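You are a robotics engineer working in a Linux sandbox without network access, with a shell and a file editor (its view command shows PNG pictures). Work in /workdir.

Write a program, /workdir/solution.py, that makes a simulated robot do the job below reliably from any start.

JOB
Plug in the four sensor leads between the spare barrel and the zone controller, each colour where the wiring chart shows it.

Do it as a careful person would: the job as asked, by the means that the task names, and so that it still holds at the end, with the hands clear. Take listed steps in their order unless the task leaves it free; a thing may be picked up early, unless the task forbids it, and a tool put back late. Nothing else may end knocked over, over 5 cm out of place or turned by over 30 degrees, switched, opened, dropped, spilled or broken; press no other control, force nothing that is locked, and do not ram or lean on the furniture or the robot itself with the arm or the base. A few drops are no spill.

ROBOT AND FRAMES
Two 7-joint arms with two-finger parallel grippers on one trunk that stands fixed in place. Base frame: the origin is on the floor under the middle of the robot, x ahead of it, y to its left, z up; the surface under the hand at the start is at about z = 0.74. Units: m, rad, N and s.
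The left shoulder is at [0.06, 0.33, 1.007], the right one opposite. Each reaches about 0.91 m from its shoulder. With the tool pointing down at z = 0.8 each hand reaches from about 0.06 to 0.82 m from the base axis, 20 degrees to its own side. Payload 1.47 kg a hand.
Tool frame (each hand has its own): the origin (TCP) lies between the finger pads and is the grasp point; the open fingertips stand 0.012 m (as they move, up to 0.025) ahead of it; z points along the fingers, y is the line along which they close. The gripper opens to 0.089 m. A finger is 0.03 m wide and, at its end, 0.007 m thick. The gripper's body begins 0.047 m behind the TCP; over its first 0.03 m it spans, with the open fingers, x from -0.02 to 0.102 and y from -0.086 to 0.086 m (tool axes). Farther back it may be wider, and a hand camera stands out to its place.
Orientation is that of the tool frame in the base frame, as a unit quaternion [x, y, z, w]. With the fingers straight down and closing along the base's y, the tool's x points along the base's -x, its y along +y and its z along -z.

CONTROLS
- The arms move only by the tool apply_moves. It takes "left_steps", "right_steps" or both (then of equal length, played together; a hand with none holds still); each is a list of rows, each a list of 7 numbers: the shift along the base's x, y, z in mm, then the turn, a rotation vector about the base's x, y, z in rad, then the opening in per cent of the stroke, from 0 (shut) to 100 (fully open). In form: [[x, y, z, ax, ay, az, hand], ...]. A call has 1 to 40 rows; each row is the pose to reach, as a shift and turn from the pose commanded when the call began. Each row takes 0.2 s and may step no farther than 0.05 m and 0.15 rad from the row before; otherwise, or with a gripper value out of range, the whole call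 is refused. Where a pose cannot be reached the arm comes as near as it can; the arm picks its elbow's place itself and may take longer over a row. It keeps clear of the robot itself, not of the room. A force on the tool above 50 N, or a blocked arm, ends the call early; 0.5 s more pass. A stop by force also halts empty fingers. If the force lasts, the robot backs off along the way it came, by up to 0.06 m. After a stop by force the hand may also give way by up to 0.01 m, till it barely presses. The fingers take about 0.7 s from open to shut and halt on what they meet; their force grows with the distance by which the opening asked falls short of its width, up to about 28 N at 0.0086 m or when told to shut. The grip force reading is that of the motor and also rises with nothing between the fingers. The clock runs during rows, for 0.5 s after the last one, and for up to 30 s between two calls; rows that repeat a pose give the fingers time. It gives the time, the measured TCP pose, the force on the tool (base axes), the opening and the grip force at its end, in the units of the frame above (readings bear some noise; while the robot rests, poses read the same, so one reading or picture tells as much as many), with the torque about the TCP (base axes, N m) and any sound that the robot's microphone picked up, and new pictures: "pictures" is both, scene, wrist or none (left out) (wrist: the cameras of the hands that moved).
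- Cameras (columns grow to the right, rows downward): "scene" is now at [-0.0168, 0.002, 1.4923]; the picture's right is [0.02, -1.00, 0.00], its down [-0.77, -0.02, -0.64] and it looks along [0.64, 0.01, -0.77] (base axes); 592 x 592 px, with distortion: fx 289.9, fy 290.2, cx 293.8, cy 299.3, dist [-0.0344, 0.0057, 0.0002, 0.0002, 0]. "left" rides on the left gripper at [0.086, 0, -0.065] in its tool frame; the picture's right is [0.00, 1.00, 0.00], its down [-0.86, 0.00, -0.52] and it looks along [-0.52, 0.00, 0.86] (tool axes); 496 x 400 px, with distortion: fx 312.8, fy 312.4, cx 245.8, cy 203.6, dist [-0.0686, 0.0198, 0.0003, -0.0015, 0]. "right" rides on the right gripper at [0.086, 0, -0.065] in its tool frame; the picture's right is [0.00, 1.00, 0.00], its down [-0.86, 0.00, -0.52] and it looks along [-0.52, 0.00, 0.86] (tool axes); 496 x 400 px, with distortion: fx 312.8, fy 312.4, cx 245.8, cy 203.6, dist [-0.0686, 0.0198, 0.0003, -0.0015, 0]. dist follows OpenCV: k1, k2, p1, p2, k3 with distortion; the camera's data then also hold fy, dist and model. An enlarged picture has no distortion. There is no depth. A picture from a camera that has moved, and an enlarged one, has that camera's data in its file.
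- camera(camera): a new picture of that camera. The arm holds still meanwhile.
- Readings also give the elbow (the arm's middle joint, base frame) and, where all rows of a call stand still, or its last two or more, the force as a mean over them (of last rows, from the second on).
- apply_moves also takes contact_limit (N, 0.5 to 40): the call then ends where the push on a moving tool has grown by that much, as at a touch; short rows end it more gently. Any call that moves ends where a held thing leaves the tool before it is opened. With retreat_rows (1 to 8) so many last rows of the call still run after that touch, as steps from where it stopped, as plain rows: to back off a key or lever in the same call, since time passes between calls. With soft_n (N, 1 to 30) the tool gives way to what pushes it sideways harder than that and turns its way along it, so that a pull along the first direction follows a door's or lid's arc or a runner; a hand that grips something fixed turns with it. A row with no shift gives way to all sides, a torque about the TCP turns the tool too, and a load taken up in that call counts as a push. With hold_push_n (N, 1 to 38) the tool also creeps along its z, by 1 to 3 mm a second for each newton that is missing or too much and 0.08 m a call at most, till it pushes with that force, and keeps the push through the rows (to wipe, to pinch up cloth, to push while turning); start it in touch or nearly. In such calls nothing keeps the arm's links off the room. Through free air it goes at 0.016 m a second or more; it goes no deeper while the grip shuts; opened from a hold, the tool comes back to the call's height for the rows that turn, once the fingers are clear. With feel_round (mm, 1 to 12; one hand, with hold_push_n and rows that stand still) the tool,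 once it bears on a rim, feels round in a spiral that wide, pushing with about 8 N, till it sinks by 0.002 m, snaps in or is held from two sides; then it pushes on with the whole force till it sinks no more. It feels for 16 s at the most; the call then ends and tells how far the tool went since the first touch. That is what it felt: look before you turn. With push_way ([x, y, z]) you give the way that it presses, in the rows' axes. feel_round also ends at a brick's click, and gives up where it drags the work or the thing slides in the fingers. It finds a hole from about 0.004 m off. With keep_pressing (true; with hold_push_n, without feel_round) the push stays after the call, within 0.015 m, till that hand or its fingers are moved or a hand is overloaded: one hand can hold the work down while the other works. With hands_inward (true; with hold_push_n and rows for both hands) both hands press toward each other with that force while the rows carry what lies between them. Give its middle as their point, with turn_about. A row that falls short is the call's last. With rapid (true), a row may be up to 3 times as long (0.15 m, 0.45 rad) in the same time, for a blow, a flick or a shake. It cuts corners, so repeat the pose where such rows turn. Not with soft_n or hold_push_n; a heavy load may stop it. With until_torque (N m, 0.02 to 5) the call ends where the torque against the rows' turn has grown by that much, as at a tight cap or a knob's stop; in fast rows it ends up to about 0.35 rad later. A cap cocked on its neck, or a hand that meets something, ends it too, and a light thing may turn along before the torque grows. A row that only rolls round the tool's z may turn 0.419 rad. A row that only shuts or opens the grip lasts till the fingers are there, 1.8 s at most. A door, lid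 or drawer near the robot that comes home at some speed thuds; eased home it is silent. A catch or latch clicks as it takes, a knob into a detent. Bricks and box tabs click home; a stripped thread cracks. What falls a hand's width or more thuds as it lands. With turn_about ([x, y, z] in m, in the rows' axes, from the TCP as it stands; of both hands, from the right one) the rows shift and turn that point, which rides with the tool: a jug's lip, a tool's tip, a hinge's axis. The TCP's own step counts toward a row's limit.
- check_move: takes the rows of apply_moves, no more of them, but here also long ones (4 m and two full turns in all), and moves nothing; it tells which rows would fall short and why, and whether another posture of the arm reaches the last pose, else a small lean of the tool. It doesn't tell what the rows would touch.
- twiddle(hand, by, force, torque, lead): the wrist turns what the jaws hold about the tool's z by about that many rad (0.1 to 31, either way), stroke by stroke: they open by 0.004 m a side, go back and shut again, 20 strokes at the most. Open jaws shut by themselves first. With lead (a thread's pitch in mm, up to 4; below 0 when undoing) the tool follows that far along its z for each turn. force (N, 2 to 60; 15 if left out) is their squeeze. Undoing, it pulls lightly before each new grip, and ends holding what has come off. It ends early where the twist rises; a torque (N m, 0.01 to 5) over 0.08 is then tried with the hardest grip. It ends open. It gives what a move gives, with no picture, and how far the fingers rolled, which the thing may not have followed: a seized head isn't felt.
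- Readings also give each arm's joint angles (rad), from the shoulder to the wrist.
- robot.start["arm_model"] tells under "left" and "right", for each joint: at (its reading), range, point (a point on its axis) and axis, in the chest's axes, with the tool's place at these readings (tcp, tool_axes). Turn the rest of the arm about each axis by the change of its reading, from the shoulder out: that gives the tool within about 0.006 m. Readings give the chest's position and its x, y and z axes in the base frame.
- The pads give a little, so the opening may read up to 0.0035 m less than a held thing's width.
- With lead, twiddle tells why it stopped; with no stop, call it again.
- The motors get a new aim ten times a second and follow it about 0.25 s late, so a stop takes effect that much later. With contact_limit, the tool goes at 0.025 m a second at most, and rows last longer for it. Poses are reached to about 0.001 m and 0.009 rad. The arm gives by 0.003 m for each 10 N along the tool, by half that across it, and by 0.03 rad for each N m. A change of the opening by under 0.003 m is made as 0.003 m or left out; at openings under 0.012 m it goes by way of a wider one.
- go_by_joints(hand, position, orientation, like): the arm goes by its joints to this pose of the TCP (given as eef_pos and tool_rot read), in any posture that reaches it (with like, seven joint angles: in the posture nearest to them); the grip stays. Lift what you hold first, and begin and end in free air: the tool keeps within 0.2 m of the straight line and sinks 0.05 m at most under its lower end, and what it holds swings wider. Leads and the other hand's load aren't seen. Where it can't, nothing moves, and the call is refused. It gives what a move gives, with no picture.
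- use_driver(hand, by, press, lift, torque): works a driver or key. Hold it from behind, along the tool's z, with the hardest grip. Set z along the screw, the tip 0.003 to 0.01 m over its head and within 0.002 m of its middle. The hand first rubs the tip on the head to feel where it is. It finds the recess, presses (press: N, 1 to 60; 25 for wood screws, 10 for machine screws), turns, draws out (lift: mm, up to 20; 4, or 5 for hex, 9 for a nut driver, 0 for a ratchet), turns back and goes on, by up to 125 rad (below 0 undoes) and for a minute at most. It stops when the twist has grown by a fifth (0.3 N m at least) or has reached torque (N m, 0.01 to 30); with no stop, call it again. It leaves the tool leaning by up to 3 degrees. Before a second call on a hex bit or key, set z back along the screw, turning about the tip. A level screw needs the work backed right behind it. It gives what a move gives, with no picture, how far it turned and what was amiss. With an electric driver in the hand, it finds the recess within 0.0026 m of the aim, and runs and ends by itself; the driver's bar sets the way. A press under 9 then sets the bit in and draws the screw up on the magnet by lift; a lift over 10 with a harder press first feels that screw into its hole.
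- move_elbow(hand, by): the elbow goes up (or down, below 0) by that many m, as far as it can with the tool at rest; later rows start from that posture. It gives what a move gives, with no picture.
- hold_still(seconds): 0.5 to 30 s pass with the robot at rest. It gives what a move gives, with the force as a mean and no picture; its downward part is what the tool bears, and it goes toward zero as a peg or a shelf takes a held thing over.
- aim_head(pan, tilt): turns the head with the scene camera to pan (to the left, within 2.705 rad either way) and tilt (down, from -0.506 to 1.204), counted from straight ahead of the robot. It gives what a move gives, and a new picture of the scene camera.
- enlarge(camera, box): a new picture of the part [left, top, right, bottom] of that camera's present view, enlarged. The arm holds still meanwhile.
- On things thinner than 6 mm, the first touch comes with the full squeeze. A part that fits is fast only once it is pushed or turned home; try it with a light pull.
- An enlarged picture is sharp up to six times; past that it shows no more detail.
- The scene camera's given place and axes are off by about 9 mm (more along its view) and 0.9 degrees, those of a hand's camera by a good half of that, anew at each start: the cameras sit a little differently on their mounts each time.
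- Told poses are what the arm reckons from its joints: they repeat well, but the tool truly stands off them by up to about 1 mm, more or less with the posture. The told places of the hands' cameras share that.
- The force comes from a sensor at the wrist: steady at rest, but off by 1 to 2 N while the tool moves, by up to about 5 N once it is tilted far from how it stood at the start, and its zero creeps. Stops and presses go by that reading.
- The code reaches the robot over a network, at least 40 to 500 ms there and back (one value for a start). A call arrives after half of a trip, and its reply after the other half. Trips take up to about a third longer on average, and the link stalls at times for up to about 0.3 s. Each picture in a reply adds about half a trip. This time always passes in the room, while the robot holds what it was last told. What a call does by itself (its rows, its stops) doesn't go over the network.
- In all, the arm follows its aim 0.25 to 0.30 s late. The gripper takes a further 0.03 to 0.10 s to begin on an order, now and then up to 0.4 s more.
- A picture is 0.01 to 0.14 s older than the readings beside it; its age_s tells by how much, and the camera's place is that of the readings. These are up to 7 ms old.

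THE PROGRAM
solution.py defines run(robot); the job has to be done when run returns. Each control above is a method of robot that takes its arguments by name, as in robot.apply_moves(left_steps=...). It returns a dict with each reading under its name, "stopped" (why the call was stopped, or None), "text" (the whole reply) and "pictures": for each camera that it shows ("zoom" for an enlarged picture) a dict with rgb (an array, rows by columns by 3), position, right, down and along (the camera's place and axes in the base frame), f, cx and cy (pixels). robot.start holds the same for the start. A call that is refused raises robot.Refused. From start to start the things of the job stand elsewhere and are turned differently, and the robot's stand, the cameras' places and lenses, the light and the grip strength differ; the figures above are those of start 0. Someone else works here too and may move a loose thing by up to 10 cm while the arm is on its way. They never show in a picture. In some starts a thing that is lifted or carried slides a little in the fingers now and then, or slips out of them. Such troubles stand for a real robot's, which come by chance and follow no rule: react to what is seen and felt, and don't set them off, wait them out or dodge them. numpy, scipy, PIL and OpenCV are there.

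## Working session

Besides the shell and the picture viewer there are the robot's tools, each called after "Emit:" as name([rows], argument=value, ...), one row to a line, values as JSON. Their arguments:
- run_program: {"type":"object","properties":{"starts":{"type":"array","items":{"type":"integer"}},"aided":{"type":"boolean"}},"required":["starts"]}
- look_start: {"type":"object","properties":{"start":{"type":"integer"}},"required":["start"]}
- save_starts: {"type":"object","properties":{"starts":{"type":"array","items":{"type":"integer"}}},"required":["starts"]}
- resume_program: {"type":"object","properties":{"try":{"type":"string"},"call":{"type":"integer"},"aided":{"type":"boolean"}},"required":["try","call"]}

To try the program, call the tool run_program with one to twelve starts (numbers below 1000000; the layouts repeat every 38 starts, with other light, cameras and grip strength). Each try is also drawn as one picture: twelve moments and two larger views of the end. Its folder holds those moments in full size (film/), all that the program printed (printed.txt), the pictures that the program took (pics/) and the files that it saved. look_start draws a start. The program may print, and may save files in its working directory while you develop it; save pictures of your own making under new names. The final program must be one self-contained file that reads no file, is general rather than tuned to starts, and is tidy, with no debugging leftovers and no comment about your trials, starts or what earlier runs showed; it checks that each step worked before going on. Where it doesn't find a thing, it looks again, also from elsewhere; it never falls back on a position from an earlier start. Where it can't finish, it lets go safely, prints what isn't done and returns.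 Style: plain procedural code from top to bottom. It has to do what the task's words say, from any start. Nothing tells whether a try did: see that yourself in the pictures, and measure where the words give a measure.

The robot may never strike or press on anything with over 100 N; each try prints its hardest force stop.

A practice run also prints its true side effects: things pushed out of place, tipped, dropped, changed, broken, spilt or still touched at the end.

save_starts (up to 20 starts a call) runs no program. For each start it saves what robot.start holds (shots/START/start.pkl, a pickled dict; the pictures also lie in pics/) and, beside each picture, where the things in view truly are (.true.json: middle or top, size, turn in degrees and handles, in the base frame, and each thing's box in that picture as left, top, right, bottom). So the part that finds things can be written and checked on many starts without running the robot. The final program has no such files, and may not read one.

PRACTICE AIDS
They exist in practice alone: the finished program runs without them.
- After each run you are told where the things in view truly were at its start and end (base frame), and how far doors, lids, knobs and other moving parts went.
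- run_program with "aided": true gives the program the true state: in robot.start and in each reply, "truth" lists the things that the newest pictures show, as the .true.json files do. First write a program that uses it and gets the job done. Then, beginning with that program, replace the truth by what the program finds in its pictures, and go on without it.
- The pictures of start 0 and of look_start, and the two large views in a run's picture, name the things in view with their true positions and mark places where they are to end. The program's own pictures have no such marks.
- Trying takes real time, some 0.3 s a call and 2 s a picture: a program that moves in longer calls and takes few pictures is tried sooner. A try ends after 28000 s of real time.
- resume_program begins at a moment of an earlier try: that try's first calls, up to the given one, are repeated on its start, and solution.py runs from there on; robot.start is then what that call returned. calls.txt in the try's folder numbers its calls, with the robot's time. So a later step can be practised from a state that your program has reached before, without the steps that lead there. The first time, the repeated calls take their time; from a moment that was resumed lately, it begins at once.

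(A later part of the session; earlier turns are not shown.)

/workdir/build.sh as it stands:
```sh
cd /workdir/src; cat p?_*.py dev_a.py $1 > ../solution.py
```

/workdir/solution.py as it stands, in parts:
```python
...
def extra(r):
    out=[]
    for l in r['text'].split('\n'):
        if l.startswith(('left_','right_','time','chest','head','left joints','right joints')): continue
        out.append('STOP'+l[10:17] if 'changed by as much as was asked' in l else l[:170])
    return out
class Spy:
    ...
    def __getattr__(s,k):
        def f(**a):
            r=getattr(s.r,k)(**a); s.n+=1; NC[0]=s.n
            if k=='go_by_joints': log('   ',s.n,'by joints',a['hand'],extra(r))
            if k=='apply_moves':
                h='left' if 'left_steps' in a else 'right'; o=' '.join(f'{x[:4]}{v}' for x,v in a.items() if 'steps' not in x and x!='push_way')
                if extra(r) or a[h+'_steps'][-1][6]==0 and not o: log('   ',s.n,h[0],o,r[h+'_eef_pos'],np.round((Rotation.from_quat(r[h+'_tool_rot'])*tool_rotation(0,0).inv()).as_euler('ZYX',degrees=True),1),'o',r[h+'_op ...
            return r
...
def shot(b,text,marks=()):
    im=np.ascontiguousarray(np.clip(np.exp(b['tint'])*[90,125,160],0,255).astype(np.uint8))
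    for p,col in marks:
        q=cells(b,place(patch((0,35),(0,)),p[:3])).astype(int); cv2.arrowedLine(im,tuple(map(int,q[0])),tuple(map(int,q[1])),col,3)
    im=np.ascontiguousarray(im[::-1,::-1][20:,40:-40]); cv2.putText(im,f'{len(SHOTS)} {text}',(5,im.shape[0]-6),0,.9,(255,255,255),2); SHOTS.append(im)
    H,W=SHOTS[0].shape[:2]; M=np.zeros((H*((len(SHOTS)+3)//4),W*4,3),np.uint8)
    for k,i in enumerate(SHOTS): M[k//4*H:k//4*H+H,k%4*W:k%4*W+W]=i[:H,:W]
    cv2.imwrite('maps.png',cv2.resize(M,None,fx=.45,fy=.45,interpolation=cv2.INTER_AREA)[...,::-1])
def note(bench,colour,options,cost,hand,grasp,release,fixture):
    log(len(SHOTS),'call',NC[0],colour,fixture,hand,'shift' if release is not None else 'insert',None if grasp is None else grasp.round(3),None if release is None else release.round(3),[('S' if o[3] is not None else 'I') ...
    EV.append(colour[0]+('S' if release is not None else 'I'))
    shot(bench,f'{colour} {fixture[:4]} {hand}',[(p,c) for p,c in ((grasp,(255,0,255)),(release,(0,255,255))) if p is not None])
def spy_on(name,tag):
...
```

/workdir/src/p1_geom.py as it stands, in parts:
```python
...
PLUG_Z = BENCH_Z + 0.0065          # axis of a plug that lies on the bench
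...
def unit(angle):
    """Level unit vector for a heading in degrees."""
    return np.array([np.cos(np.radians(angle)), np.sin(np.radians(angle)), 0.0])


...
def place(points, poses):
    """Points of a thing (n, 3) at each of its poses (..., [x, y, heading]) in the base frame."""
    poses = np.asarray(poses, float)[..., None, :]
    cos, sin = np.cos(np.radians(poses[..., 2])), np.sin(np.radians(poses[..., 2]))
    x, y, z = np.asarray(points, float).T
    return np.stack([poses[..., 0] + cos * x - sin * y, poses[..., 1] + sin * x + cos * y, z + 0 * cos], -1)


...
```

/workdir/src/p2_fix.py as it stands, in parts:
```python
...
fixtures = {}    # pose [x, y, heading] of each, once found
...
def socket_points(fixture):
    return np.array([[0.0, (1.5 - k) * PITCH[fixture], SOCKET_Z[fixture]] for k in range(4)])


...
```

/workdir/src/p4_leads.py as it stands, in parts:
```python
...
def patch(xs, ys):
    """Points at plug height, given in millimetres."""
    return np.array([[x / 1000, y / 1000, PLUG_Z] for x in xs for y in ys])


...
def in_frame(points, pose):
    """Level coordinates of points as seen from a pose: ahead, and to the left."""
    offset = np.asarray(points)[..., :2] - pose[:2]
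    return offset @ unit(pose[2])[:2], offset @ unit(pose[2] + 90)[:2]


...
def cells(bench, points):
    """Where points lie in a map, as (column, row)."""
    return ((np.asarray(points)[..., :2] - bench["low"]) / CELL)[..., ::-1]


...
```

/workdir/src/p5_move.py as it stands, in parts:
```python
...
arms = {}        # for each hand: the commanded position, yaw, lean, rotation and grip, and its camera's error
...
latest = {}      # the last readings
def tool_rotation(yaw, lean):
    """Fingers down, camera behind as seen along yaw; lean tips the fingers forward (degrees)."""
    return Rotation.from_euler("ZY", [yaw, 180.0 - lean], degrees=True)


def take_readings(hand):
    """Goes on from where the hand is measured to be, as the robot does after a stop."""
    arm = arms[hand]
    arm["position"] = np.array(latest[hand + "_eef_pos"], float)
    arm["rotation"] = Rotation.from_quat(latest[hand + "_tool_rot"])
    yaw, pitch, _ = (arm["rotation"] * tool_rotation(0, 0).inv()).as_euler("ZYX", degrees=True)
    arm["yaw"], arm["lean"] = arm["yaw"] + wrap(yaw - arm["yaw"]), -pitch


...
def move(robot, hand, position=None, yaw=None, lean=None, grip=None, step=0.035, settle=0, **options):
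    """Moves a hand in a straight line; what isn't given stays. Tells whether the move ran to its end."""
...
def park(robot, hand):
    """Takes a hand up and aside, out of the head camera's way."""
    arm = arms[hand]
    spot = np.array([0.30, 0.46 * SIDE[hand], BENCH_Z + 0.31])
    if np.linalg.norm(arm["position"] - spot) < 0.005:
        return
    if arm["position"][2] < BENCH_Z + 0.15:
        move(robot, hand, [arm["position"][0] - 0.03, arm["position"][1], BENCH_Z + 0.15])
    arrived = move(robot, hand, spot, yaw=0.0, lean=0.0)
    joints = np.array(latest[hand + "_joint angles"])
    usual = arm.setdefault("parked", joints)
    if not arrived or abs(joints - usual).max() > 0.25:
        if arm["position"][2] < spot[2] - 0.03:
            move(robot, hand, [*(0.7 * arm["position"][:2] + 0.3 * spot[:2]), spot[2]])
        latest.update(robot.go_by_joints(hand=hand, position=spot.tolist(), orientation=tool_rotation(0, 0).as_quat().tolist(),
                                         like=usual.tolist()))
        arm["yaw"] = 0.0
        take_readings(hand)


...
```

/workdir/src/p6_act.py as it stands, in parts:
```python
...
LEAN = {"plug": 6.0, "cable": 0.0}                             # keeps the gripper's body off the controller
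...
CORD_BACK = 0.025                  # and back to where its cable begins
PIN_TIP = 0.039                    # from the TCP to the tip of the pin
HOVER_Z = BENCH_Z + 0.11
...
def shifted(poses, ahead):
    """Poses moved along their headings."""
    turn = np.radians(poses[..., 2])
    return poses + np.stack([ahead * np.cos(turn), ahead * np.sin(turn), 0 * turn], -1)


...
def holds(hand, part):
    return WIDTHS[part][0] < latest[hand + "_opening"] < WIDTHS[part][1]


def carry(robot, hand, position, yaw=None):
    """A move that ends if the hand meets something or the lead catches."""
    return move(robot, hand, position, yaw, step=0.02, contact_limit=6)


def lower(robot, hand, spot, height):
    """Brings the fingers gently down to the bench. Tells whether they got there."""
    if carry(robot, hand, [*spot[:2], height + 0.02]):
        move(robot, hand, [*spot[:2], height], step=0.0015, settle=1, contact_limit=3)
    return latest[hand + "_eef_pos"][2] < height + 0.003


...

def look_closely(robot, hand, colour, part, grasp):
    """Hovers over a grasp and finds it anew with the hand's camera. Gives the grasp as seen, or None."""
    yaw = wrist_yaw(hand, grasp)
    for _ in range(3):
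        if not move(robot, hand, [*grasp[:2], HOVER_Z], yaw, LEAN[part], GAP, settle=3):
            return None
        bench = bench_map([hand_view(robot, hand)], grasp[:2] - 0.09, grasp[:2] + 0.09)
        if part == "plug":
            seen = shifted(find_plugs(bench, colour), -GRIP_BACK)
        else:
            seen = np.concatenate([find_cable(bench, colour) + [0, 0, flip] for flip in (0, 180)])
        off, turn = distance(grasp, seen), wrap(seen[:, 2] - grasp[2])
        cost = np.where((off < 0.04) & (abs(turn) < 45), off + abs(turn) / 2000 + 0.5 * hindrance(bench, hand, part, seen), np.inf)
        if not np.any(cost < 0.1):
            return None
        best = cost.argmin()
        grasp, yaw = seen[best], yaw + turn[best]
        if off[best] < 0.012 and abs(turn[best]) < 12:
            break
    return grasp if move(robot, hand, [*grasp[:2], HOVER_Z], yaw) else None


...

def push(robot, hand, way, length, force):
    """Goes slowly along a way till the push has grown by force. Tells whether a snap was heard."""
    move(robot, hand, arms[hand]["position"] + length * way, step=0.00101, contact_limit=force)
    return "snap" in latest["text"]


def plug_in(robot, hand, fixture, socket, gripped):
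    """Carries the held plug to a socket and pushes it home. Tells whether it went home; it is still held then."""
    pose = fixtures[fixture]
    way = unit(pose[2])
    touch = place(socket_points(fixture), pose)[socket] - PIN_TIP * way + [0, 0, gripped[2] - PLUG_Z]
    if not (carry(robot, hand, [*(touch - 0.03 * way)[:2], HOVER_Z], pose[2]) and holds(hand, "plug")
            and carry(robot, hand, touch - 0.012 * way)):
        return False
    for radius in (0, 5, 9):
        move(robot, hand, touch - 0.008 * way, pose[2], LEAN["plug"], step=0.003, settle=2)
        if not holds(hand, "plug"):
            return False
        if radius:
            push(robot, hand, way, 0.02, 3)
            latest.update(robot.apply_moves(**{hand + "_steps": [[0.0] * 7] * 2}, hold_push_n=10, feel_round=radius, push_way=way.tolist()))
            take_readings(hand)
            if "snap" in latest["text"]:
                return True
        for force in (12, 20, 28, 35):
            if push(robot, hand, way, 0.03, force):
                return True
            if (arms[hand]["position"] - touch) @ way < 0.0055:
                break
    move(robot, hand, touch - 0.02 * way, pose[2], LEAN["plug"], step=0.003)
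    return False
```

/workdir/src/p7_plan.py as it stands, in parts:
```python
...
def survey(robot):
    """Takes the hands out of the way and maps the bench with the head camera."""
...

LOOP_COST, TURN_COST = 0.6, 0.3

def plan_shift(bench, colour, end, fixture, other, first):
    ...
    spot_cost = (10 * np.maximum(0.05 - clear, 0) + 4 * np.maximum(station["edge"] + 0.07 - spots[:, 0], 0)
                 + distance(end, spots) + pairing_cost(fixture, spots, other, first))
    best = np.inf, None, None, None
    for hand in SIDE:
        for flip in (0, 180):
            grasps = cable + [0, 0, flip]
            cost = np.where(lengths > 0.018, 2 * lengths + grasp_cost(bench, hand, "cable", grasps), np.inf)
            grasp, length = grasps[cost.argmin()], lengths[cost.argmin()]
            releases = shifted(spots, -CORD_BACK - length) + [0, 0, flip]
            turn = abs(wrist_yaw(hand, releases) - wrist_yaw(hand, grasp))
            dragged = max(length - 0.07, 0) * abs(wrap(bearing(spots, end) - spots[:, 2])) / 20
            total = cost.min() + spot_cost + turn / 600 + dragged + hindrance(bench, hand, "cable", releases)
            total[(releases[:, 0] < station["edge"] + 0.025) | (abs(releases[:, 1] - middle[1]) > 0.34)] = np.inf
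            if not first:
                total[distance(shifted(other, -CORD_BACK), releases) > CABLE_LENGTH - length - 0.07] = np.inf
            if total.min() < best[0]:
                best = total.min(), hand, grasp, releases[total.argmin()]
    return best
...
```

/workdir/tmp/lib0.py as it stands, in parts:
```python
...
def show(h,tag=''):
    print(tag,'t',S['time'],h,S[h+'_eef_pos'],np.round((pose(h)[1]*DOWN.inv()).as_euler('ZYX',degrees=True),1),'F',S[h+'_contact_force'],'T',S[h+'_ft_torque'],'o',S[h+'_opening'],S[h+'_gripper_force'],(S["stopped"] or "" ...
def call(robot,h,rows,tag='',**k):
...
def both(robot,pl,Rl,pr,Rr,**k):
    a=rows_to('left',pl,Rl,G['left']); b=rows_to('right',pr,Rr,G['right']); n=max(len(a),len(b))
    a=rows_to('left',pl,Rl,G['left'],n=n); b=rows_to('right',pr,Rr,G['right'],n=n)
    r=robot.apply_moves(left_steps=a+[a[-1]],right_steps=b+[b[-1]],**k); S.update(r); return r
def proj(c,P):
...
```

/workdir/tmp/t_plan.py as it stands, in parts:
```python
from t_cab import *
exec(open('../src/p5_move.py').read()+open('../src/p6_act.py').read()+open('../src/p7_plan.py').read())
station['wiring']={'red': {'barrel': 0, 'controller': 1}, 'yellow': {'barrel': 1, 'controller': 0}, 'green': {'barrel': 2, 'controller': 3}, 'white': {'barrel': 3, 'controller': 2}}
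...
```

View /workdir/tmp/a.png

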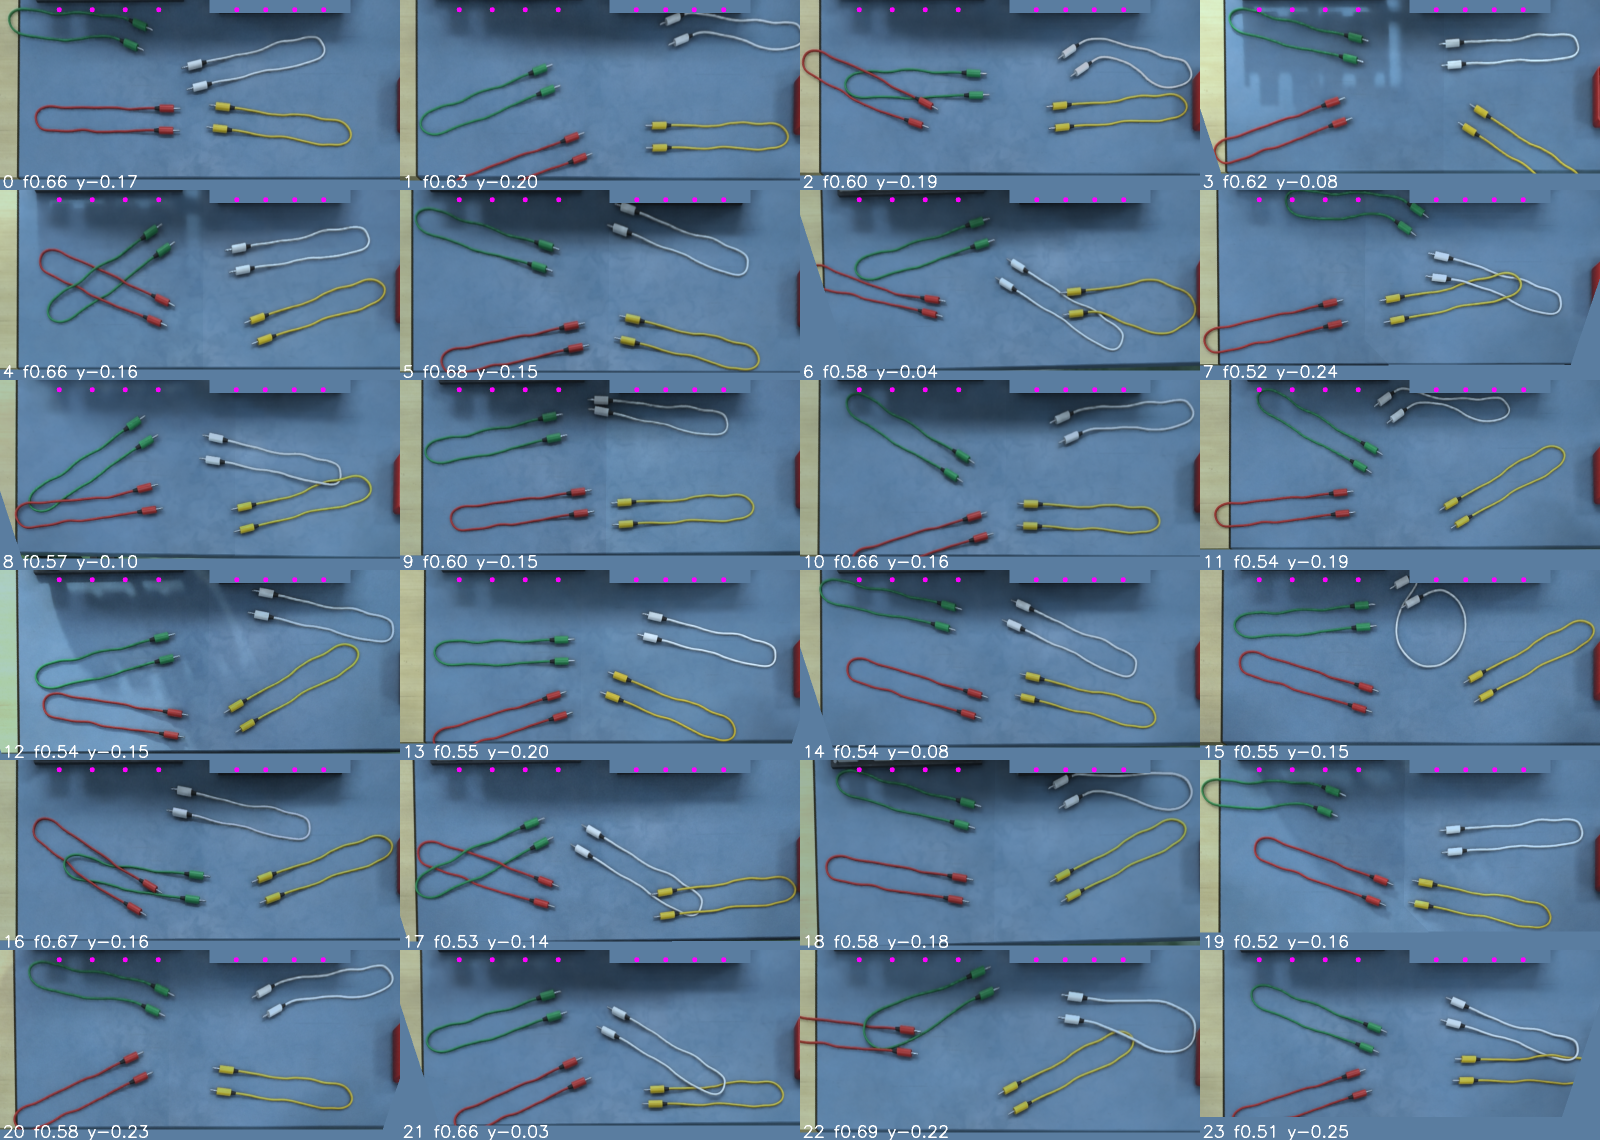

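View /workdir/runs/014_start19/maps.png

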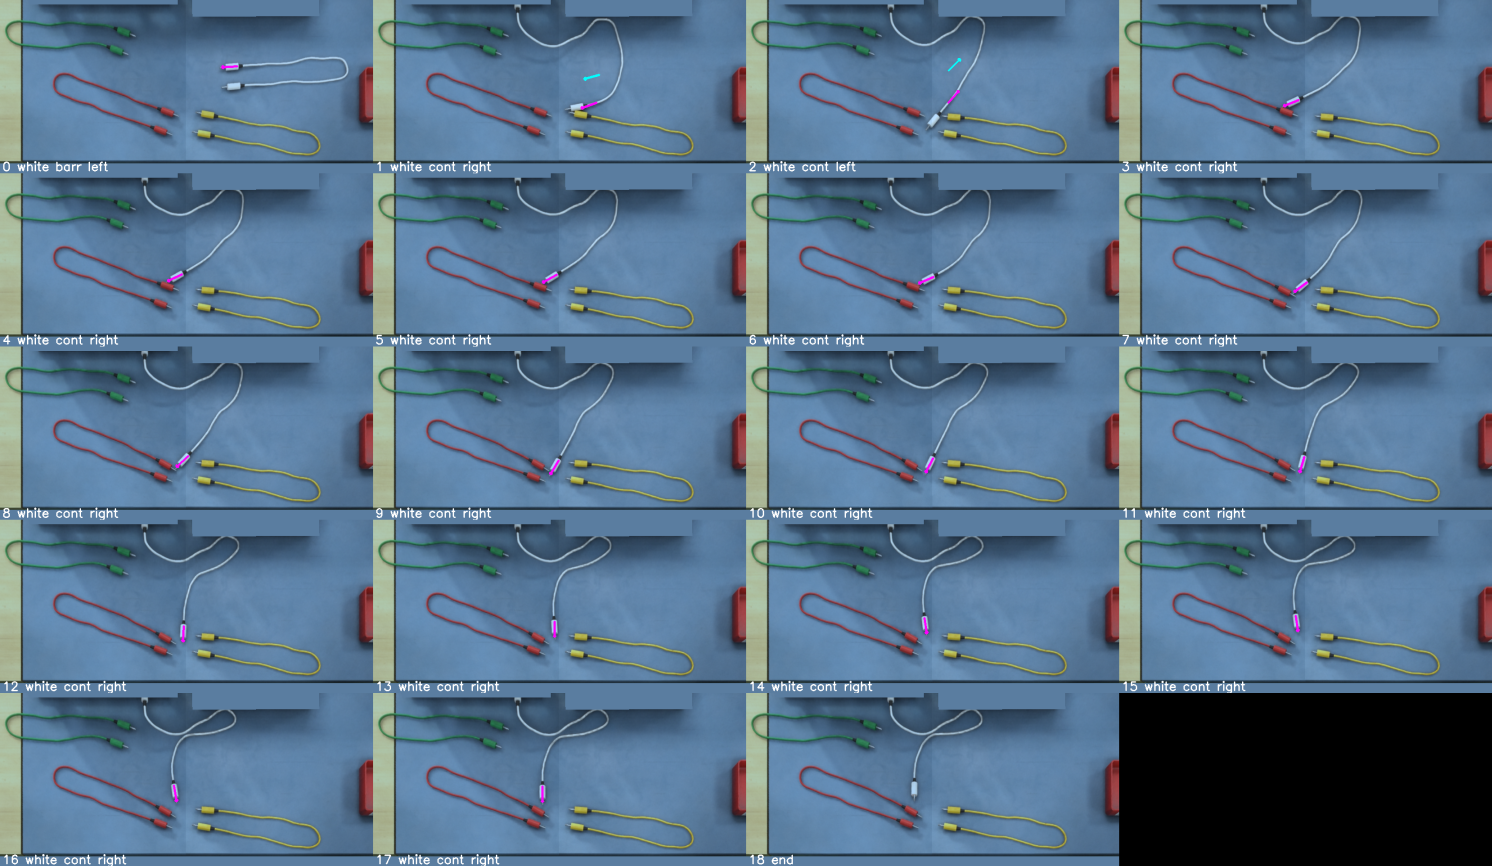

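```bash
cd /workdir; sed -n 1,70p runs/014_start19/log.txt | cut -c1-260; cat runs/016_start14/printed.txt | head -60
```

```text
0 call 16 white barrel left insert [ 0.393 -0.105 93.   ] None ['Ib0.00', 'Sb0.45', 'Ic0.90', 'Sc0.51', 'Ib0.60', 'Sb0.46', 'Ic0.30', 'Sc0.53']
    22 l  [0.3928, -0.1022, 0.7671] [90.  -5.8  0.1] o 0.0129
    26 l  [0.4636, 0.0939, 0.8223] [ 0.1 -6.  -0.1] o 0.0129
    27 l cont12 [0.4828, 0.0936, 0.8221] [-0.  -5.6  0.1] o 0.0129 STOP row 25
    28 l cont20 [0.4874, 0.0934, 0.822] [-0.2 -5.6  0.4] o 0.0129 heard: snap STOP row 15
1 call 34 white controller right shift [ 3.12000e-01 -7.40000e-02  1.08802e+02] [ 3.75e-01 -8.00e-02  1.05e+02] ['Ic4.79', 'Sc0.41']
    40 r cont3 [0.3126, -0.0743, 0.7651] [111.3  -0.    0.2] o 0.0216 STOP row 15
    41 r  [0.3127, -0.0743, 0.7651] [111.3  -0.    0.2] o 0.0033
2 call 52 white controller left shift [ 3.12000e-01 -2.70000e-02  3.19486e+02] [ 3.85e-01 -2.80e-02  3.15e+02] ['Ic0.70', 'Sc0.44']
    58 l  [0.3151, -0.0281, 0.7662] [-38.3  -0.5  -0.2] o 0.0033
    67 by joints left []
3 call 69 white controller right insert [3.19e-01 2.40e-02 1.12e+02] None ['Ic0.00', 'Sc0.40']
    76 r  [0.3204, 0.0262, 0.7672] [ 1.19e+02 -6.00e+00  1.00e-01] o 0.0129
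    81 r  [0.4631, -0.1754, 0.7987] [ 0.  -5.8  0. ] o 0.0129
    82 r cont12 [0.4794, -0.1762, 0.7974] [ 0.  -5.6  0. ] o 0.0129 STOP row 23
    83 r cont20 [0.4806, -0.176, 0.7971] [ 0.1 -5.  -0.5] o 0.0129 STOP row 11
    84 r cont28 [0.4843, -0.1764, 0.796] [ 0.3 -3.8  0.3] o 0.0129 STOP row 18
    85 r cont35 [0.4907, -0.1763, 0.7928] [ 0.3 -4.1 -0. ] o 0.0129 stops so far: 1, the hardest at 59 N stopped in row 23 (right hand): the force on the tool passed its limit at 59 N (the readings are from after the stop); the commanded pose is now the measur
    86 r  [0.4631, -0.1757, 0.7984] [ 0.3 -5.8  0.1] o 0.0129 stops so far: 1, the hardest at 59 N
    87 r cont3 [0.4817, -0.1756, 0.7978] [ 0.3 -5.8  0.1] o 0.0129 stops so far: 1, the hardest at 59 N STOP row 20
    88 r hold10 feel5 [0.4895, -0.1757, 0.7931] [ 0.  -3.9 -1.1] o 0.0129 the right tool went since the first touch: [0.0078, -0.0002, -0.0052] stops so far: 1, the hardest at 59 N stopped in row 2 (right hand): it sank and bears again, or is held from two sid
    89 r cont12 [0.4898, -0.176, 0.7931] [-0.1 -3.9 -0.1] o 0.0129 stops so far: 1, the hardest at 59 N STOP row 7 
    90 r cont20 [0.4905, -0.1761, 0.7929] [-0.  -3.7  0.1] o 0.0129 stops so far: 1, the hardest at 59 N STOP row 9 
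    91 r cont28 [0.4906, -0.176, 0.7919] [-0.1 -3.8  0.1] o 0.0129 stops so far: 1, the hardest at 59 N STOP row 13
    92 r cont35 [0.4905, -0.1759, 0.7917] [-0.1 -3.7 -0.1] o 0.0129 stops so far: 2, the hardest at 59 N stopped in row 10 (right hand): the force on the tool passed its limit at 50 N (the readings are from after the stop); the commanded pose is now the measur
    93 r  [0.4634, -0.176, 0.7987] [ 0.5 -6.  -0. ] o 0.0129 stops so far: 2, the hardest at 59 N
    94 r cont3 [0.4824, -0.1752, 0.798] [ 0.5 -5.7 -0. ] o 0.0129 stops so far: 2, the hardest at 59 N
    95 r hold10 feel9 [0.4875, -0.176, 0.7913] [ 0.1 -5.2 -0.3] o 0.0129 the right tool went since the first touch: [0.0049, -0.0008, -0.0068] stops so far: 2, the hardest at 59 N
    96 r cont12 [0.4895, -0.1761, 0.7915] [-0.1 -4.8  0.2] o 0.0129 stops so far: 2, the hardest at 59 N STOP row 9 
    97 r cont20 [0.4895, -0.1759, 0.7914] [-0.1 -4.9 -0.3] o 0.0129 stops so far: 2, the hardest at 59 N STOP row 10
    98 r cont28 [0.492, -0.1761, 0.7908] [ 0.1 -4.9 -0.1] o 0.0129 stops so far: 2, the hardest at 59 N STOP row 15
    99 r cont35 [0.4925, -0.1759, 0.7906] [-0.4 -5.6  0.1] o 0.0129 stops so far: 3, the hardest at 59 N stopped in row 11 (right hand): the force on the tool passed its limit at 50 N (the readings are from after the stop); the commanded pose is now the measur
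    100 r  [0.4516, -0.1758, 0.7983] [ 0.2 -5.4  0.2] o 0.0123 stops so far: 3, the hardest at 59 N
  FAILED plug_in
    101 r cont6 [0.4512, -0.1756, 0.8494] [ 0.2 -5.4  0.3] o 0.0123 stops so far: 3, the hardest at 59 N
    102 r cont6 [0.3841, -0.0721, 0.8495] [-123.8   -5.7   -0. ] o 0.0129 stops so far: 3, the hardest at 59 N
    103 r cont6 [0.3207, 0.0264, 0.8495] [119.1  -5.7   0.2] o 0.0129 stops so far: 3, the hardest at 59 N
    104 r cont6 [0.321, 0.0255, 0.7889] [119.2  -5.7   0.2] o 0.0129 stops so far: 3, the hardest at 59 N
    105 r cont3 [0.3213, 0.0262, 0.7703] [119.2  -5.7   0.2] o 0.0123 stops so far: 3, the hardest at 59 N
    106 r  [0.3215, 0.0263, 0.7701] [ 1.192e+02 -5.600e+00  1.000e-01] o 0.0225 stops so far: 3, the hardest at 59 N
    107 r  [0.321, 0.026, 0.8494] [119.1  -5.7   0. ] o 0.0225 stops so far: 3, the hardest at 59 N
    108 r  [0.2909, 0.0258, 0.8891] [119.1  -5.7   0. ] o 0.0225 stops so far: 3, the hardest at 59 N
    109 r  [0.2954, -0.2238, 0.9713] [-117.    -2.7   -0. ] o 0.0225 stops so far: 3, the hardest at 59 N
    110 r  [0.3009, -0.4608, 1.0492] [0.  0.6 0.3] o 0.0225 stops so far: 3, the hardest at 59 N
4 call 112 white controller right insert [3.17e-01 1.80e-02 1.16e+02] None ['Ic0.00', 'Sc0.40']
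    113 r  [0.3091, -0.2007, 0.9408] [-1.323e+02 -2.900e+00  1.000e-01] o 0.0225 stops so far: 3, the hardest at 59 N
    114 r  [0.3173, 0.018, 0.8496] [ 1.163e+02 -5.600e+00  1.000e-01] o 0.0225 stops so far: 3, the hardest at 59 N
    116 r  [0.3183, 0.0205, 0.8499] [ 1.231e+02 -5.500e+00  1.000e-01] o 0.0225 stops so far: 3, the hardest at 59 N
    117 r cont6 [0.3187, 0.0202, 0.7864] [123.1  -5.5   0.2] o 0.0225 stops so far: 3, the hardest at 59 N
    118 r cont3 [0.3189, 0.0205, 0.7666] [ 1.23e+02 -5.50e+00  1.00e-01] o 0.0225 stops so far: 3, the hardest at 59 N
    119 r  [0.3188, 0.0205, 0.7665] [ 1.23e+02 -5.50e+00  1.00e-01] o 0.0129 stops so far: 3, the hardest at 59 N
    120 r cont6 [0.3181, 0.0197, 0.8495] [123.   -5.6   0. ] o 0.0129 stops so far: 3, the hardest at 59 N
    121 r cont6 [0.38, -0.079, 0.8496] [-1.183e+02 -5.800e+00  1.000e-01] o 0.0129 stops so far: 3, the hardest at 59 N
    122 r cont6 [0.4415, -0.1757, 0.8494] [ 0.5 -5.7 -0.1] o 0.0129 stops so far: 3, the hardest at 59 N
    123 r cont6 [0.4591, -0.1759, 0.7973] [ 0.4 -5.7 -0.1] o 0.0129 stops so far: 3, the hardest at 59 N
    124 r  [0.4631, -0.1761, 0.7971] [ 0.4 -5.7 -0.1] o 0.0129 stops so far: 3, the hardest at 59 N
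    125 r cont12 [0.4793, -0.1761, 0.7971] [ 0.4 -5.6 -0.1] o 0.0129 stops so far: 3, the hardest at 59 N STOP row 22
    126 r cont20 [0.48, -0.1763, 0.7967] [ 0.2 -5.  -0.1] o 0.0129 stops so far: 3, the hardest at 59 N STOP row 11
    127 r cont28 [0.4837, -0.1762, 0.7953] [ 0.4 -3.8 -0.2] o 0.0129 stops so far: 3, the hardest at 59 N STOP row 18
    128 r cont35 [0.4893, -0.1762, 0.7931] [ 0.4 -3.4 -0.4] o 0.0129 stops so far: 3, the hardest at 59 N STOP row 24
    129 r  [0.4639, -0.1753, 0.8] [ 0.4 -6.7  0.2] o 0.0129 stops so far: 3, the hardest at 59 N
    130 r cont3 [0.4794, -0.1757, 0.7994] [ 0.4 -6.7  0.2] o 0.0129 stops so far: 3, the hardest at 59 N STOP row 19
    131 r hold10 feel5 [0.4885, -0.1761, 0.7939] [ 0.3 -3.6 -0.9] o 0.0129 the right tool went since the first touch: [0.0089, -0.0003, -0.0053] stops so far: 3, the hardest at 59 N stopped in row 2 (right hand): it sank and bears again, or is held from two si
    132 r cont12 [0.4889, -0.1763, 0.7941] [ 0.2 -3.2 -0. ] o 0.0129 stops so far: 3, the hardest at 59 N STOP row 7 
    133 r cont20 [0.4898, -0.1761, 0.794] [ 0.2 -3.4 -0.4] o 0.0129 stops so far: 3, the hardest at 59 N STOP row 11
    134 r cont28 [0.49, -0.1763, 0.7933] [ 0.2 -3.3  0.2] o 0.0129 stops so far: 3, the hardest at 59 N STOP row 11
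    135 r cont35 [0.4907, -0.1762, 0.7919] [-0.1 -4.   0.1] o 0.0129 stops so far: 4, the hardest at 59 N stopped in row 15 (right hand): the force on the tool passed its limit at 55 N (the readings are from after the stop); the commanded pose is now the measu
    136 r  [0.4641, -0.1761, 0.7977] [ 0.5 -5.8  0.1] o 0.0129 stops so far: 4, the hardest at 59 N
    137 r cont3 [0.482, -0.1756, 0.7977] [ 0.5 -5.8  0.1] o 0.0129 stops so far: 4, the hardest at 59 N STOP row 20
    138 r hold10 feel9 [0.4899, -0.1763, 0.7921] [ 0.4 -3.8 -0.7] o 0.0129 the right tool went since the first touch: [0.0077, -0.0006, -0.0047] stops so far: 4, the hardest at 59 N stopped in row 2 (right hand): it sank and bears again, or is held from two si
[-0.4  0.2  0. ]
[ 0.5261 -0.125   0.7991] [0.5242, -0.1257, 0.7985] [-0.  -5.8  0.2] [-4.6, -1.6, 2.4] [-0.02, -0.04] (0.538, 90)
[ 0.5273 -0.1256  0.7999] [0.5247, -0.1258, 0.7986] [-0.  -5.7  0.2] [-5.2, -1.2, 1.4] [0.05, -0.04] (0.538, 90)
[ 0.5285 -0.126   0.8003] [0.5254, -0.1256, 0.7986] [-0.  -5.6  0.2] [-6.7, -1.2, 1.9] [0.02, -0.04] (0.539, 90)
[ 0.5297 -0.1264  0.8008] [0.5255, -0.1258, 0.7987] [ 0.2 -5.5  0.3] [-6.2, -0.1, 0.3] [0.09, 0.02] (0.539, 90)
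[ 0.5309 -0.1265  0.8009] [0.5273, -0.1259, 0.7989] [ 0.2 -5.5  0.3] [-5.7, 0.2, -0.4] [0.13, 0.03] (0.54, 90)
[ 0.5321 -0.1265  0.8008] [0.5283, -0.1259, 0.7987] [ 0.2 -5.4  0.3] [-6.4, 0.4, 0.2] [0.14, 0.03] (0.541, 90)
[ 0.5333 -0.1264  0.8009] [0.5286, -0.1259, 0.7987] [ 0.2 -5.4  0.2] [-8.2, -0.1, 1.0] [0.14, 0.01] (0.542, 89)
[ 0.5345 -0.1265  0.8012] [0.5288, -0.1259, 0.7987] [ 0.2 -5.3  0.2] [-10.0, -0.6, 1.5] [0.13, 0.0] (0.542, 89)
[ 0.5357 -0.1268  0.8016] [0.5291, -0.1259, 0.7989] [ 0.2 -5.2  0.2] [-11.3, -0.6, 0.8] [0.21, -0.02] (0.542, 89)
[ 0.5369 -0.127   0.8019] [0.5295, -0.1257, 0.7991] [ 0.2 -5.   0.1] [-12.7, -0.7, 1.7] [0.24, -0.03] (0.543, 89)
[ 0.5381 -0.1273  0.8024] [0.5299, -0.1257, 0.7992] [ 0.2 -5.   0.1] [-14.7, -1.1, 2.4] [0.25, -0.04] (0.543, 89)
[ 0.5393 -0.1277  0.8031] [0.53, -0.1258, 0.7993] [ 0.4 -4.8  0.2] [-14.3, 0.1, 0.3] [0.23, 0.01] (0.543, 89)
[ 0.5405 -0.1277  0.8032] [0.5306, -0.1262, 0.7992] [ 0.5 -4.7  0.1] [-17.0, -0.1, 1.7] [0.32, -0.01] (0.543, 89)
[ 0.5417 -0.1278  0.8037] [0.5306, -0.1262, 0.7993] [ 0.5 -4.6  0.1] [-17.7, -0.2, 2.1] [0.33, -0.01] (0.543, 89)
[ 0.5429 -0.1279  0.8043] [0.5311, -0.1262, 0.7994] [ 0.5 -4.4  0.1] [-19.0, -0.6, 0.8] [0.35, 0.0] (0.544, 89)
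[ 0.5441 -0.1281  0.8046] [0.5336, -0.1259, 0.7993] [ 0.5 -4.5  0.1] [-17.3, 0.0, 0.1] [0.29, 0.0] (0.546, 89) heard: snap
```

```bash
cd /workdir; python - <<'E'
s=open('src/p6_act.py').read()
i=s.index('def push(robot')
s=s[:i]+'''def force_on(hand):
    return np.array(latest[hand + "_contact_force"], float)


def press(robot, hand, touch, way, rest):
    """Pushes the held plug ahead in small steps and gives way to side forces, so that the pin doesn't jam.
    Tells whether it snapped in; gives up where the pin bears on the rim or the push gets too hard."""
    since_snap = int("snap" in latest["text"])
    for _ in range(45):
        force = force_on(hand) - rest
        push, depth = -force @ way, (latest[hand + "_eef_pos"] - touch) @ way
        if since_snap > 3 or push > (10 if depth < 0.005 and not since_snap else 30) or depth > 0.022:
            break
        if not move(robot, hand, arms[hand]["position"] + 0.0013 * way + 0.0003 * (force + push * way), settle=3):
            break
        since_snap += bool(since_snap) or "snap" in latest["text"]
    take_readings(hand)
    move(robot, hand, lean=LEAN["plug"], settle=1)
    return since_snap > 0


def plug_in(robot, hand, fixture, socket, gripped):
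    """Carries the held plug to a socket and pushes it home. Tells whether it went home; it is still held then."""
    pose = fixtures[fixture]
    way = unit(pose[2])
    touch = place(socket_points(fixture), pose)[socket] - PIN_TIP * way + [0, 0, gripped[2] - PLUG_Z]
    if not (carry(robot, hand, [*(touch - 0.03 * way)[:2], HOVER_Z], pose[2]) and holds(hand, "plug")
            and carry(robot, hand, touch - 0.015 * way)):
        return False
    for radius in (0, 5, 9):
        move(robot, hand, touch - 0.01 * way, pose[2], LEAN["plug"], step=0.003, settle=3)
        if not holds(hand, "plug"):
            return False
        rest = force_on(hand)
        move(robot, hand, touch + 0.003 * way, step=0.001, settle=3, contact_limit=3)
        if radius:
            latest.update(robot.apply_moves(**{hand + "_steps": [[0.0] * 7] * 2}, hold_push_n=9, feel_round=radius, push_way=way.tolist()))
            take_readings(hand)
        if press(robot, hand, touch, way, rest):
            return True
    move(robot, hand, touch - 0.02 * way, pose[2], LEAN["plug"], step=0.003)
    return False


'''
open('src/p6_act.py','w').write(s)
s=open('src/p7_plan.py').read()
s=s.replace("LOOP_COST, TURN_COST = 0.6, 0.3","LOOP_COST, TURN_COST = 0.6, 1.0")
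s=s.replace('''            releases = shifted(spots, -CORD_BACK - length) + [0, 0, flip]
''','''            releases = np.c_[place([[*in_frame(grasp, end), 0]], spots)[:, 0, :2], spots[:, 2] + grasp[2] - end[2]]
''')
open('src/p7_plan.py','w').write(s)
E
cat > src/dev_a.py <<'E'
import pickle, re
LOG=open('log.txt','w')
def log(*a): print(*a,file=LOG,flush=True)
def extra(r):
    out=[]
    for l in r['text'].split('\n'):
        if l.startswith(('left_','right_','time','chest','head','left joints','right joints','stops so far')): continue
        out.append('STOP'+l[10:17] if 'changed by as much as was asked' in l else l[:150])
    return out
TRACE=[None]
class Spy:
    def __init__(s,r): s.r=r; s.start=r.start; s.Refused=r.Refused; s.n=0
    def __getattr__(s,k):
        def f(**a):
            r=getattr(s.r,k)(**a); s.n+=1; NC[0]=s.n
            if k=='go_by_joints': log('   ',s.n,'by joints',a['hand'],extra(r))
            if k=='apply_moves':
                h='left' if 'left_steps' in a else 'right'; o=' '.join(f'{x[:4]}{v}' for x,v in a.items() if 'steps' not in x and x!='push_way')
                if TRACE[0]:
                    t,w,rest,L=TRACE[0]; d=(np.array(r[h+'_eef_pos'])-t)*1000; F=np.array(r[h+'_contact_force'])-rest
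                    L.append((d[0],d[1],d[2],-F[0],'snap' in r['text']))
                    if r['stopped']: log('   ',s.n,extra(r))
                elif extra(r) or a[h+'_steps'][-1][6]==0 and not o: log('   ',s.n,h[0],o,r[h+'_eef_pos'],' '.join('%.0f'%v for v in (Rotation.from_quat(r[h+'_tool_rot'])*tool_rotation(0,0).inv()).as_euler('ZYX',degrees=True)),'o',r[h+'_opening'],*extra(r))
            return r
        return f
SHOTS=[]; NC=[0]; EV=[]
def shot(b,text,marks=()):
    im=np.ascontiguousarray(np.clip(np.exp(b['tint'])*[90,125,160],0,255).astype(np.uint8))
    for p,col in marks:
        q=cells(b,place(patch((0,35),(0,)),p[:3])).astype(int); cv2.arrowedLine(im,tuple(map(int,q[0])),tuple(map(int,q[1])),col,3)
    im=np.ascontiguousarray(im[::-1,::-1][20:,40:-40]); cv2.putText(im,f'{len(SHOTS)} {text}',(5,im.shape[0]-6),0,.9,(255,255,255),2); SHOTS.append(im)
    H,W=SHOTS[0].shape[:2]; M=np.zeros((H*((len(SHOTS)+3)//4),W*4,3),np.uint8)
    for k,i in enumerate(SHOTS): M[k//4*H:k//4*H+H,k%4*W:k%4*W+W]=i[:H,:W]
    cv2.imwrite('maps.png',cv2.resize(M,None,fx=.45,fy=.45,interpolation=cv2.INTER_AREA)[...,::-1])
def f3(p): return None if p is None else '(%.3f %.3f %.0f)'%tuple(p[:3])
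def note(bench,colour,options,cost,hand,grasp,release,fixture):
    log(len(SHOTS),'call',NC[0],colour,fixture,hand,'shift' if release is not None else 'insert',f3(grasp),f3(release),*[('S' if o[3] is not None else 'I')+o[4][0]+'%.2f'%o[0] for o in options])
    EV.append(colour[0]+('S' if release is not None else 'I'))
    shot(bench,f'{colour} {fixture[:4]} {hand}',[(p,c) for p,c in ((grasp,(255,0,255)),(release,(0,255,255))) if p is not None])
def spy_on(name,tag):
    f=globals()[name]
    def g(*a,**k):
        r=f(*a,**k)
        if r is None or r is False: log('  FAILED',name); EV.append(tag)
        return r
    globals()[name]=g
_press=press
def press(robot,hand,touch,way,rest):
    L=[]; TRACE[0]=(touch,way,rest,L); r=_press(robot,hand,touch,way,rest); TRACE[0]=None
    log('  press',r,' '.join('%.0f/%.0f%s'%(x[0],x[3],'*'*x[4]) for x in L),'| yz',*['%.1f,%.1f'%x[1:3] for x in (L[0],L[len(L)//2],L[-1])])
    if not r: EV.append('x')
    return r
spy_on('look_closely','(look)'); spy_on('take','(take)'); spy_on('plug_in','(plug)')
_run=run
def run(robot):
    robot=Spy(robot); _run(robot); log(fixtures,station)
    shot(survey(robot),'end'); print(len(plugged),' '.join(EV),latest['time'])
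E
./build.sh
```

```text
(no output)
```

Emit:
run_program(starts=[19,13,3,8], aided=true)

```text
start 19: the program ran to its end; ended at 738 s after 355 calls; force stops 1, the hardest at 50 N; side effects: none; picture: runs/018_start19/film.png
truly, at the start (base frame, m): red sensor lead middle [0.323, 0.195, 0.743]; red sensor plug middle [0.25, 0.064, 0.746], turned 100.0 degrees; red sensor plug middle [0.291, 0.049, 0.746], turned 156.0 degrees; yellow sensor lead middle [0.239, -0.177, 0.743]; yellow sensor plug middle [0.244, -0.029, 0.746], turned 166.0 degrees; yellow sensor plug middle [0.287, -0.036, 0.746], turned 165.0 degrees; green sensor lead middle [0.468, 0.297, 0.743]; green sensor plug middle [0.429, 0.161, 0.746], turned 121.0 degrees; green sensor plug middle [0.47, 0.145, 0.746], turned 79.0 degrees; white sensor lead middle [0.384, -0.239, 0.743]; white sensor plug middle [0.349, -0.095, 0.746], turned 174.0 degrees; white sensor plug middle [0.393, -0.09, 0.746], turned 21.0 degrees
truly, at the end (base frame, m): red sensor lead middle [0.32, 0.196, 0.743]; red sensor plug middle [0.25, 0.064, 0.746], turned 120.0 degrees; red sensor plug middle [0.288, 0.051, 0.747], turned 163.0 degrees; yellow sensor lead middle [0.239, -0.178, 0.743]; yellow sensor plug middle [0.244, -0.029, 0.746], turned 165.0 degrees; yellow sensor plug middle [0.286, -0.036, 0.746], turned 56.0 degrees; green sensor lead middle [0.473, 0.14, 0.753]; green sensor plug middle [0.492, 0.161, 0.802], turned -91.0 degrees; green sensor plug middle [0.466, -0.005, 0.747], turned -41.0 degrees; white sensor lead middle [0.446, -0.051, 0.758]; white sensor plug middle [0.498, -0.176, 0.778], turned -89.0 degrees; white sensor plug middle [0.498, 0.094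, 0.802], turned 39.0 degrees; brass die middle [0.36, -0.617, 0.848], turned -90.0 degrees; knurled die nut middle [0.36, -0.617, 0.811], turned -90.0 degrees; red scrap tray middle [0.325, -0.432, 0.755], turned -90.0 degrees; red tape gun middle [0.389, 0.662, 0.769], turned 5.0 degrees
2 wI wS (take) wS wS wI gI (look) (take) gS (take) gS (take) gS (look) (take) gS (take) gS (take) gS gI x x (plug) gS (take) gS (take) gS (take) gS (take) gS (look) (take) 737.8

start 13: the program ran to its end; ended at 825 s after 389 calls; force stops 0; side effects: none; picture: runs/018_start13/film.png
truly, at the start (base frame, m): red sensor lead middle [0.263, 0.194, 0.742]; red sensor plug middle [0.284, 0.046, 0.746], turned -164.0 degrees; red sensor plug middle [0.327, 0.059, 0.746], turned -164.0 degrees; yellow sensor lead middle [0.29, -0.202, 0.743]; yellow sensor plug middle [0.324, -0.057, 0.746], turned 155.0 degrees; yellow sensor plug middle [0.365, -0.073, 0.746], turned 154.0 degrees; green sensor lead middle [0.418, 0.19, 0.743]; green sensor plug middle [0.397, 0.043, 0.746], turned 168.0 degrees; green sensor plug middle [0.441, 0.043, 0.746], turned 22.0 degrees; white sensor lead middle [0.431, -0.282, 0.743]; white sensor plug middle [0.444, -0.134, 0.746], turned 156.0 degrees; white sensor plug middle [0.487, -0.144, 0.746], turned 3.0 degrees; red scrap tray middle [0.375, -0.482, 0.755], turned -90.0 degrees
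truly, at the end (base frame, m): red sensor lead middle [0.315, -0.125, 0.719]; red sensor plug middle [0.215, -0.109, 0.524], turned -111.0 degrees; red sensor plug middle [0.548, -0.167, 0.778], turned -90.0 degrees; yellow sensor lead middle [0.29, -0.202, 0.743]; yellow sensor plug middle [0.306, -0.052, 0.746], turned 166.0 degrees; yellow sensor plug middle [0.364, -0.073, 0.747], turned 148.0 degrees; green sensor lead middle [0.476, -0.084, 0.761]; green sensor plug middle [0.548, 0.11, 0.802], turned 95.0 degrees; green sensor plug middle [0.548, -0.284, 0.778], turned -91.0 degrees; white sensor lead middle [0.495, -0.091, 0.76]; white sensor plug middle [0.548, -0.226, 0.778], turned -89.0 degrees; white sensor plug middle [0.548, 0.044, 0.802], turned -84.0 degrees; brass die middle [0.41, -0.667, 0.848], turned -90.0 degrees; red scrap tray middle [0.375, -0.482, 0.755], turned -90.0 degrees; knurled die nut middle [0.41, -0.667, 0.811], turned -90.0 degrees; red tape gun middle [0.439, 0.612, 0.769], turned 5.0 degrees
5 wI wS (take) wS (take) wS wI gI gI (take) gS (take) gS gI rI rS (take) rS (take) rS (take) rS (take) rS (take) rS (take) rS (take) 825.0

start 3: the program ran to its end; ended at 943 s after 378 calls; force stops 0; side effects: none; picture: runs/018_start3/film.png
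truly, at the start (base frame, m): red sensor lead middle [0.355, 0.337, 0.743]; red sensor plug middle [0.382, 0.19, 0.746], turned 140.0 degrees; red sensor plug middle [0.423, 0.204, 0.746], turned -164.0 degrees; yellow sensor lead middle [0.306, -0.208, 0.741]; yellow sensor plug middle [0.367, -0.072, 0.746], turned -32.0 degrees; yellow sensor plug middle [0.404, -0.095, 0.746], turned -32.0 degrees; green sensor lead middle [0.57, 0.304, 0.743]; green sensor plug middle [0.511, 0.167, 0.746], turned 153.0 degrees; green sensor plug middle [0.553, 0.156, 0.746], turned 7.0 degrees; white sensor lead middle [0.532, -0.186, 0.743]; white sensor plug middle [0.498, -0.041, 0.746], turned 174.0 degrees; white sensor plug middle [0.542, -0.038, 0.746], turned 21.0 degrees; red scrap tray middle [0.425, -0.382, 0.755], turned -90.0 degrees
truly, at the end (base frame, m): red sensor lead middle [0.356, 0.337, 0.743]; red sensor plug middle [0.382, 0.19, 0.747], turned 85.0 degrees; red sensor plug middle [0.423, 0.204, 0.747], turned -166.0 degrees; yellow sensor lead middle [0.306, -0.208, 0.741]; yellow sensor plug middle [0.367, -0.072, 0.746], turned -32.0 degrees; yellow sensor plug middle [0.404, -0.095, 0.746], turned -32.0 degrees; green sensor lead middle [0.38, 0.121, 0.742]; green sensor plug middle [0.598, 0.21, 0.802], turned 92.0 degrees; green sensor plug middle [0.273, 0.069, 0.573], turned 168.0 degrees; white sensor lead middle [0.537, -0.006, 0.759]; white sensor plug middle [0.598, -0.126, 0.778], turned -89.0 degrees; white sensor plug middle [0.598, 0.144, 0.802], turned -84.0 degrees; brass die middle [0.46, -0.567, 0.848], turned -90.0 degrees; knurled die nut middle [0.46, -0.567, 0.811], turned -90.0 degrees; red scrap tray middle [0.425, -0.382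, 0.755], turned -90.0 degrees; die head leaflet middle [0.649, -0.607, 0.873], turned -90.0 degrees
3 wI wI gS gI gS (take) gS (take) gS (take) gS (take) gS gS gS gS gS gS gS gS gS gS 941.3

start 8: the program ran to its end; ended at 1263 s after 563 calls; force stops 0; side effects: none; picture: runs/018_start8/film.png
truly, at the start (base frame, m): red sensor lead middle [0.318, 0.309, 0.744]; red sensor plug middle [0.32, 0.159, 0.746], turned -171.0 degrees; red sensor plug middle [0.364, 0.168, 0.746], turned -165.0 degrees; yellow sensor lead middle [0.347, -0.171, 0.744]; yellow sensor plug middle [0.286, -0.032, 0.746], turned 16.0 degrees; yellow sensor plug middle [0.329, -0.026, 0.746], turned 16.0 degrees; green sensor lead middle [0.39, 0.301, 0.743]; green sensor plug middle [0.455, 0.166, 0.746], turned 37.0 degrees; green sensor plug middle [0.491, 0.191, 0.746], turned 115.0 degrees; white sensor lead middle [0.416, -0.111, 0.744]; white sensor plug middle [0.42, 0.037, 0.746], turned 172.0 degrees; white sensor plug middle [0.464, 0.031, 0.746], turned 167.0 degrees
truly, at the end (base frame, m): red sensor lead middle [0.31, 0.322, 0.744]; red sensor plug middle [0.286, 0.177, 0.747], turned 176.0 degrees; red sensor plug middle [0.363, 0.175, 0.747], turned -168.0 degrees; yellow sensor lead middle [0.425, 0.12, 0.757]; yellow sensor plug middle [0.246, -0.023, 0.747], turned 116.0 degrees; yellow sensor plug middle [0.548, 0.276, 0.802], turned -90.0 degrees; green sensor lead middle [0.371, 0.331, 0.743]; green sensor plug middle [0.441, 0.191, 0.747], turned 72.0 degrees; green sensor plug middle [0.517, 0.291, 0.747], turned -106.0 degrees; white sensor lead middle [0.525, -0.038, 0.783]; white sensor plug middle [0.548, -0.125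, 0.778], turned 87.0 degrees; white sensor plug middle [0.548, 0.144, 0.802], turned 88.0 degrees; brass die middle [0.41, -0.567, 0.848], turned -90.0 degrees; knurled die nut middle [0.41, -0.567, 0.811], turned -90.0 degrees; red scrap tray middle [0.375, -0.382, 0.755], turned -90.0 degrees; die head leaflet middle [0.599, -0.607, 0.873], turned -90.0 degrees
3 wI wS (take) wS (take) wS wS wI x x x (plug) wI x x x (plug) wS (take) wS (take) wS wI x x x (plug) wI (take) wI (take) wS (take) wS wI gS yI 1262.6
```

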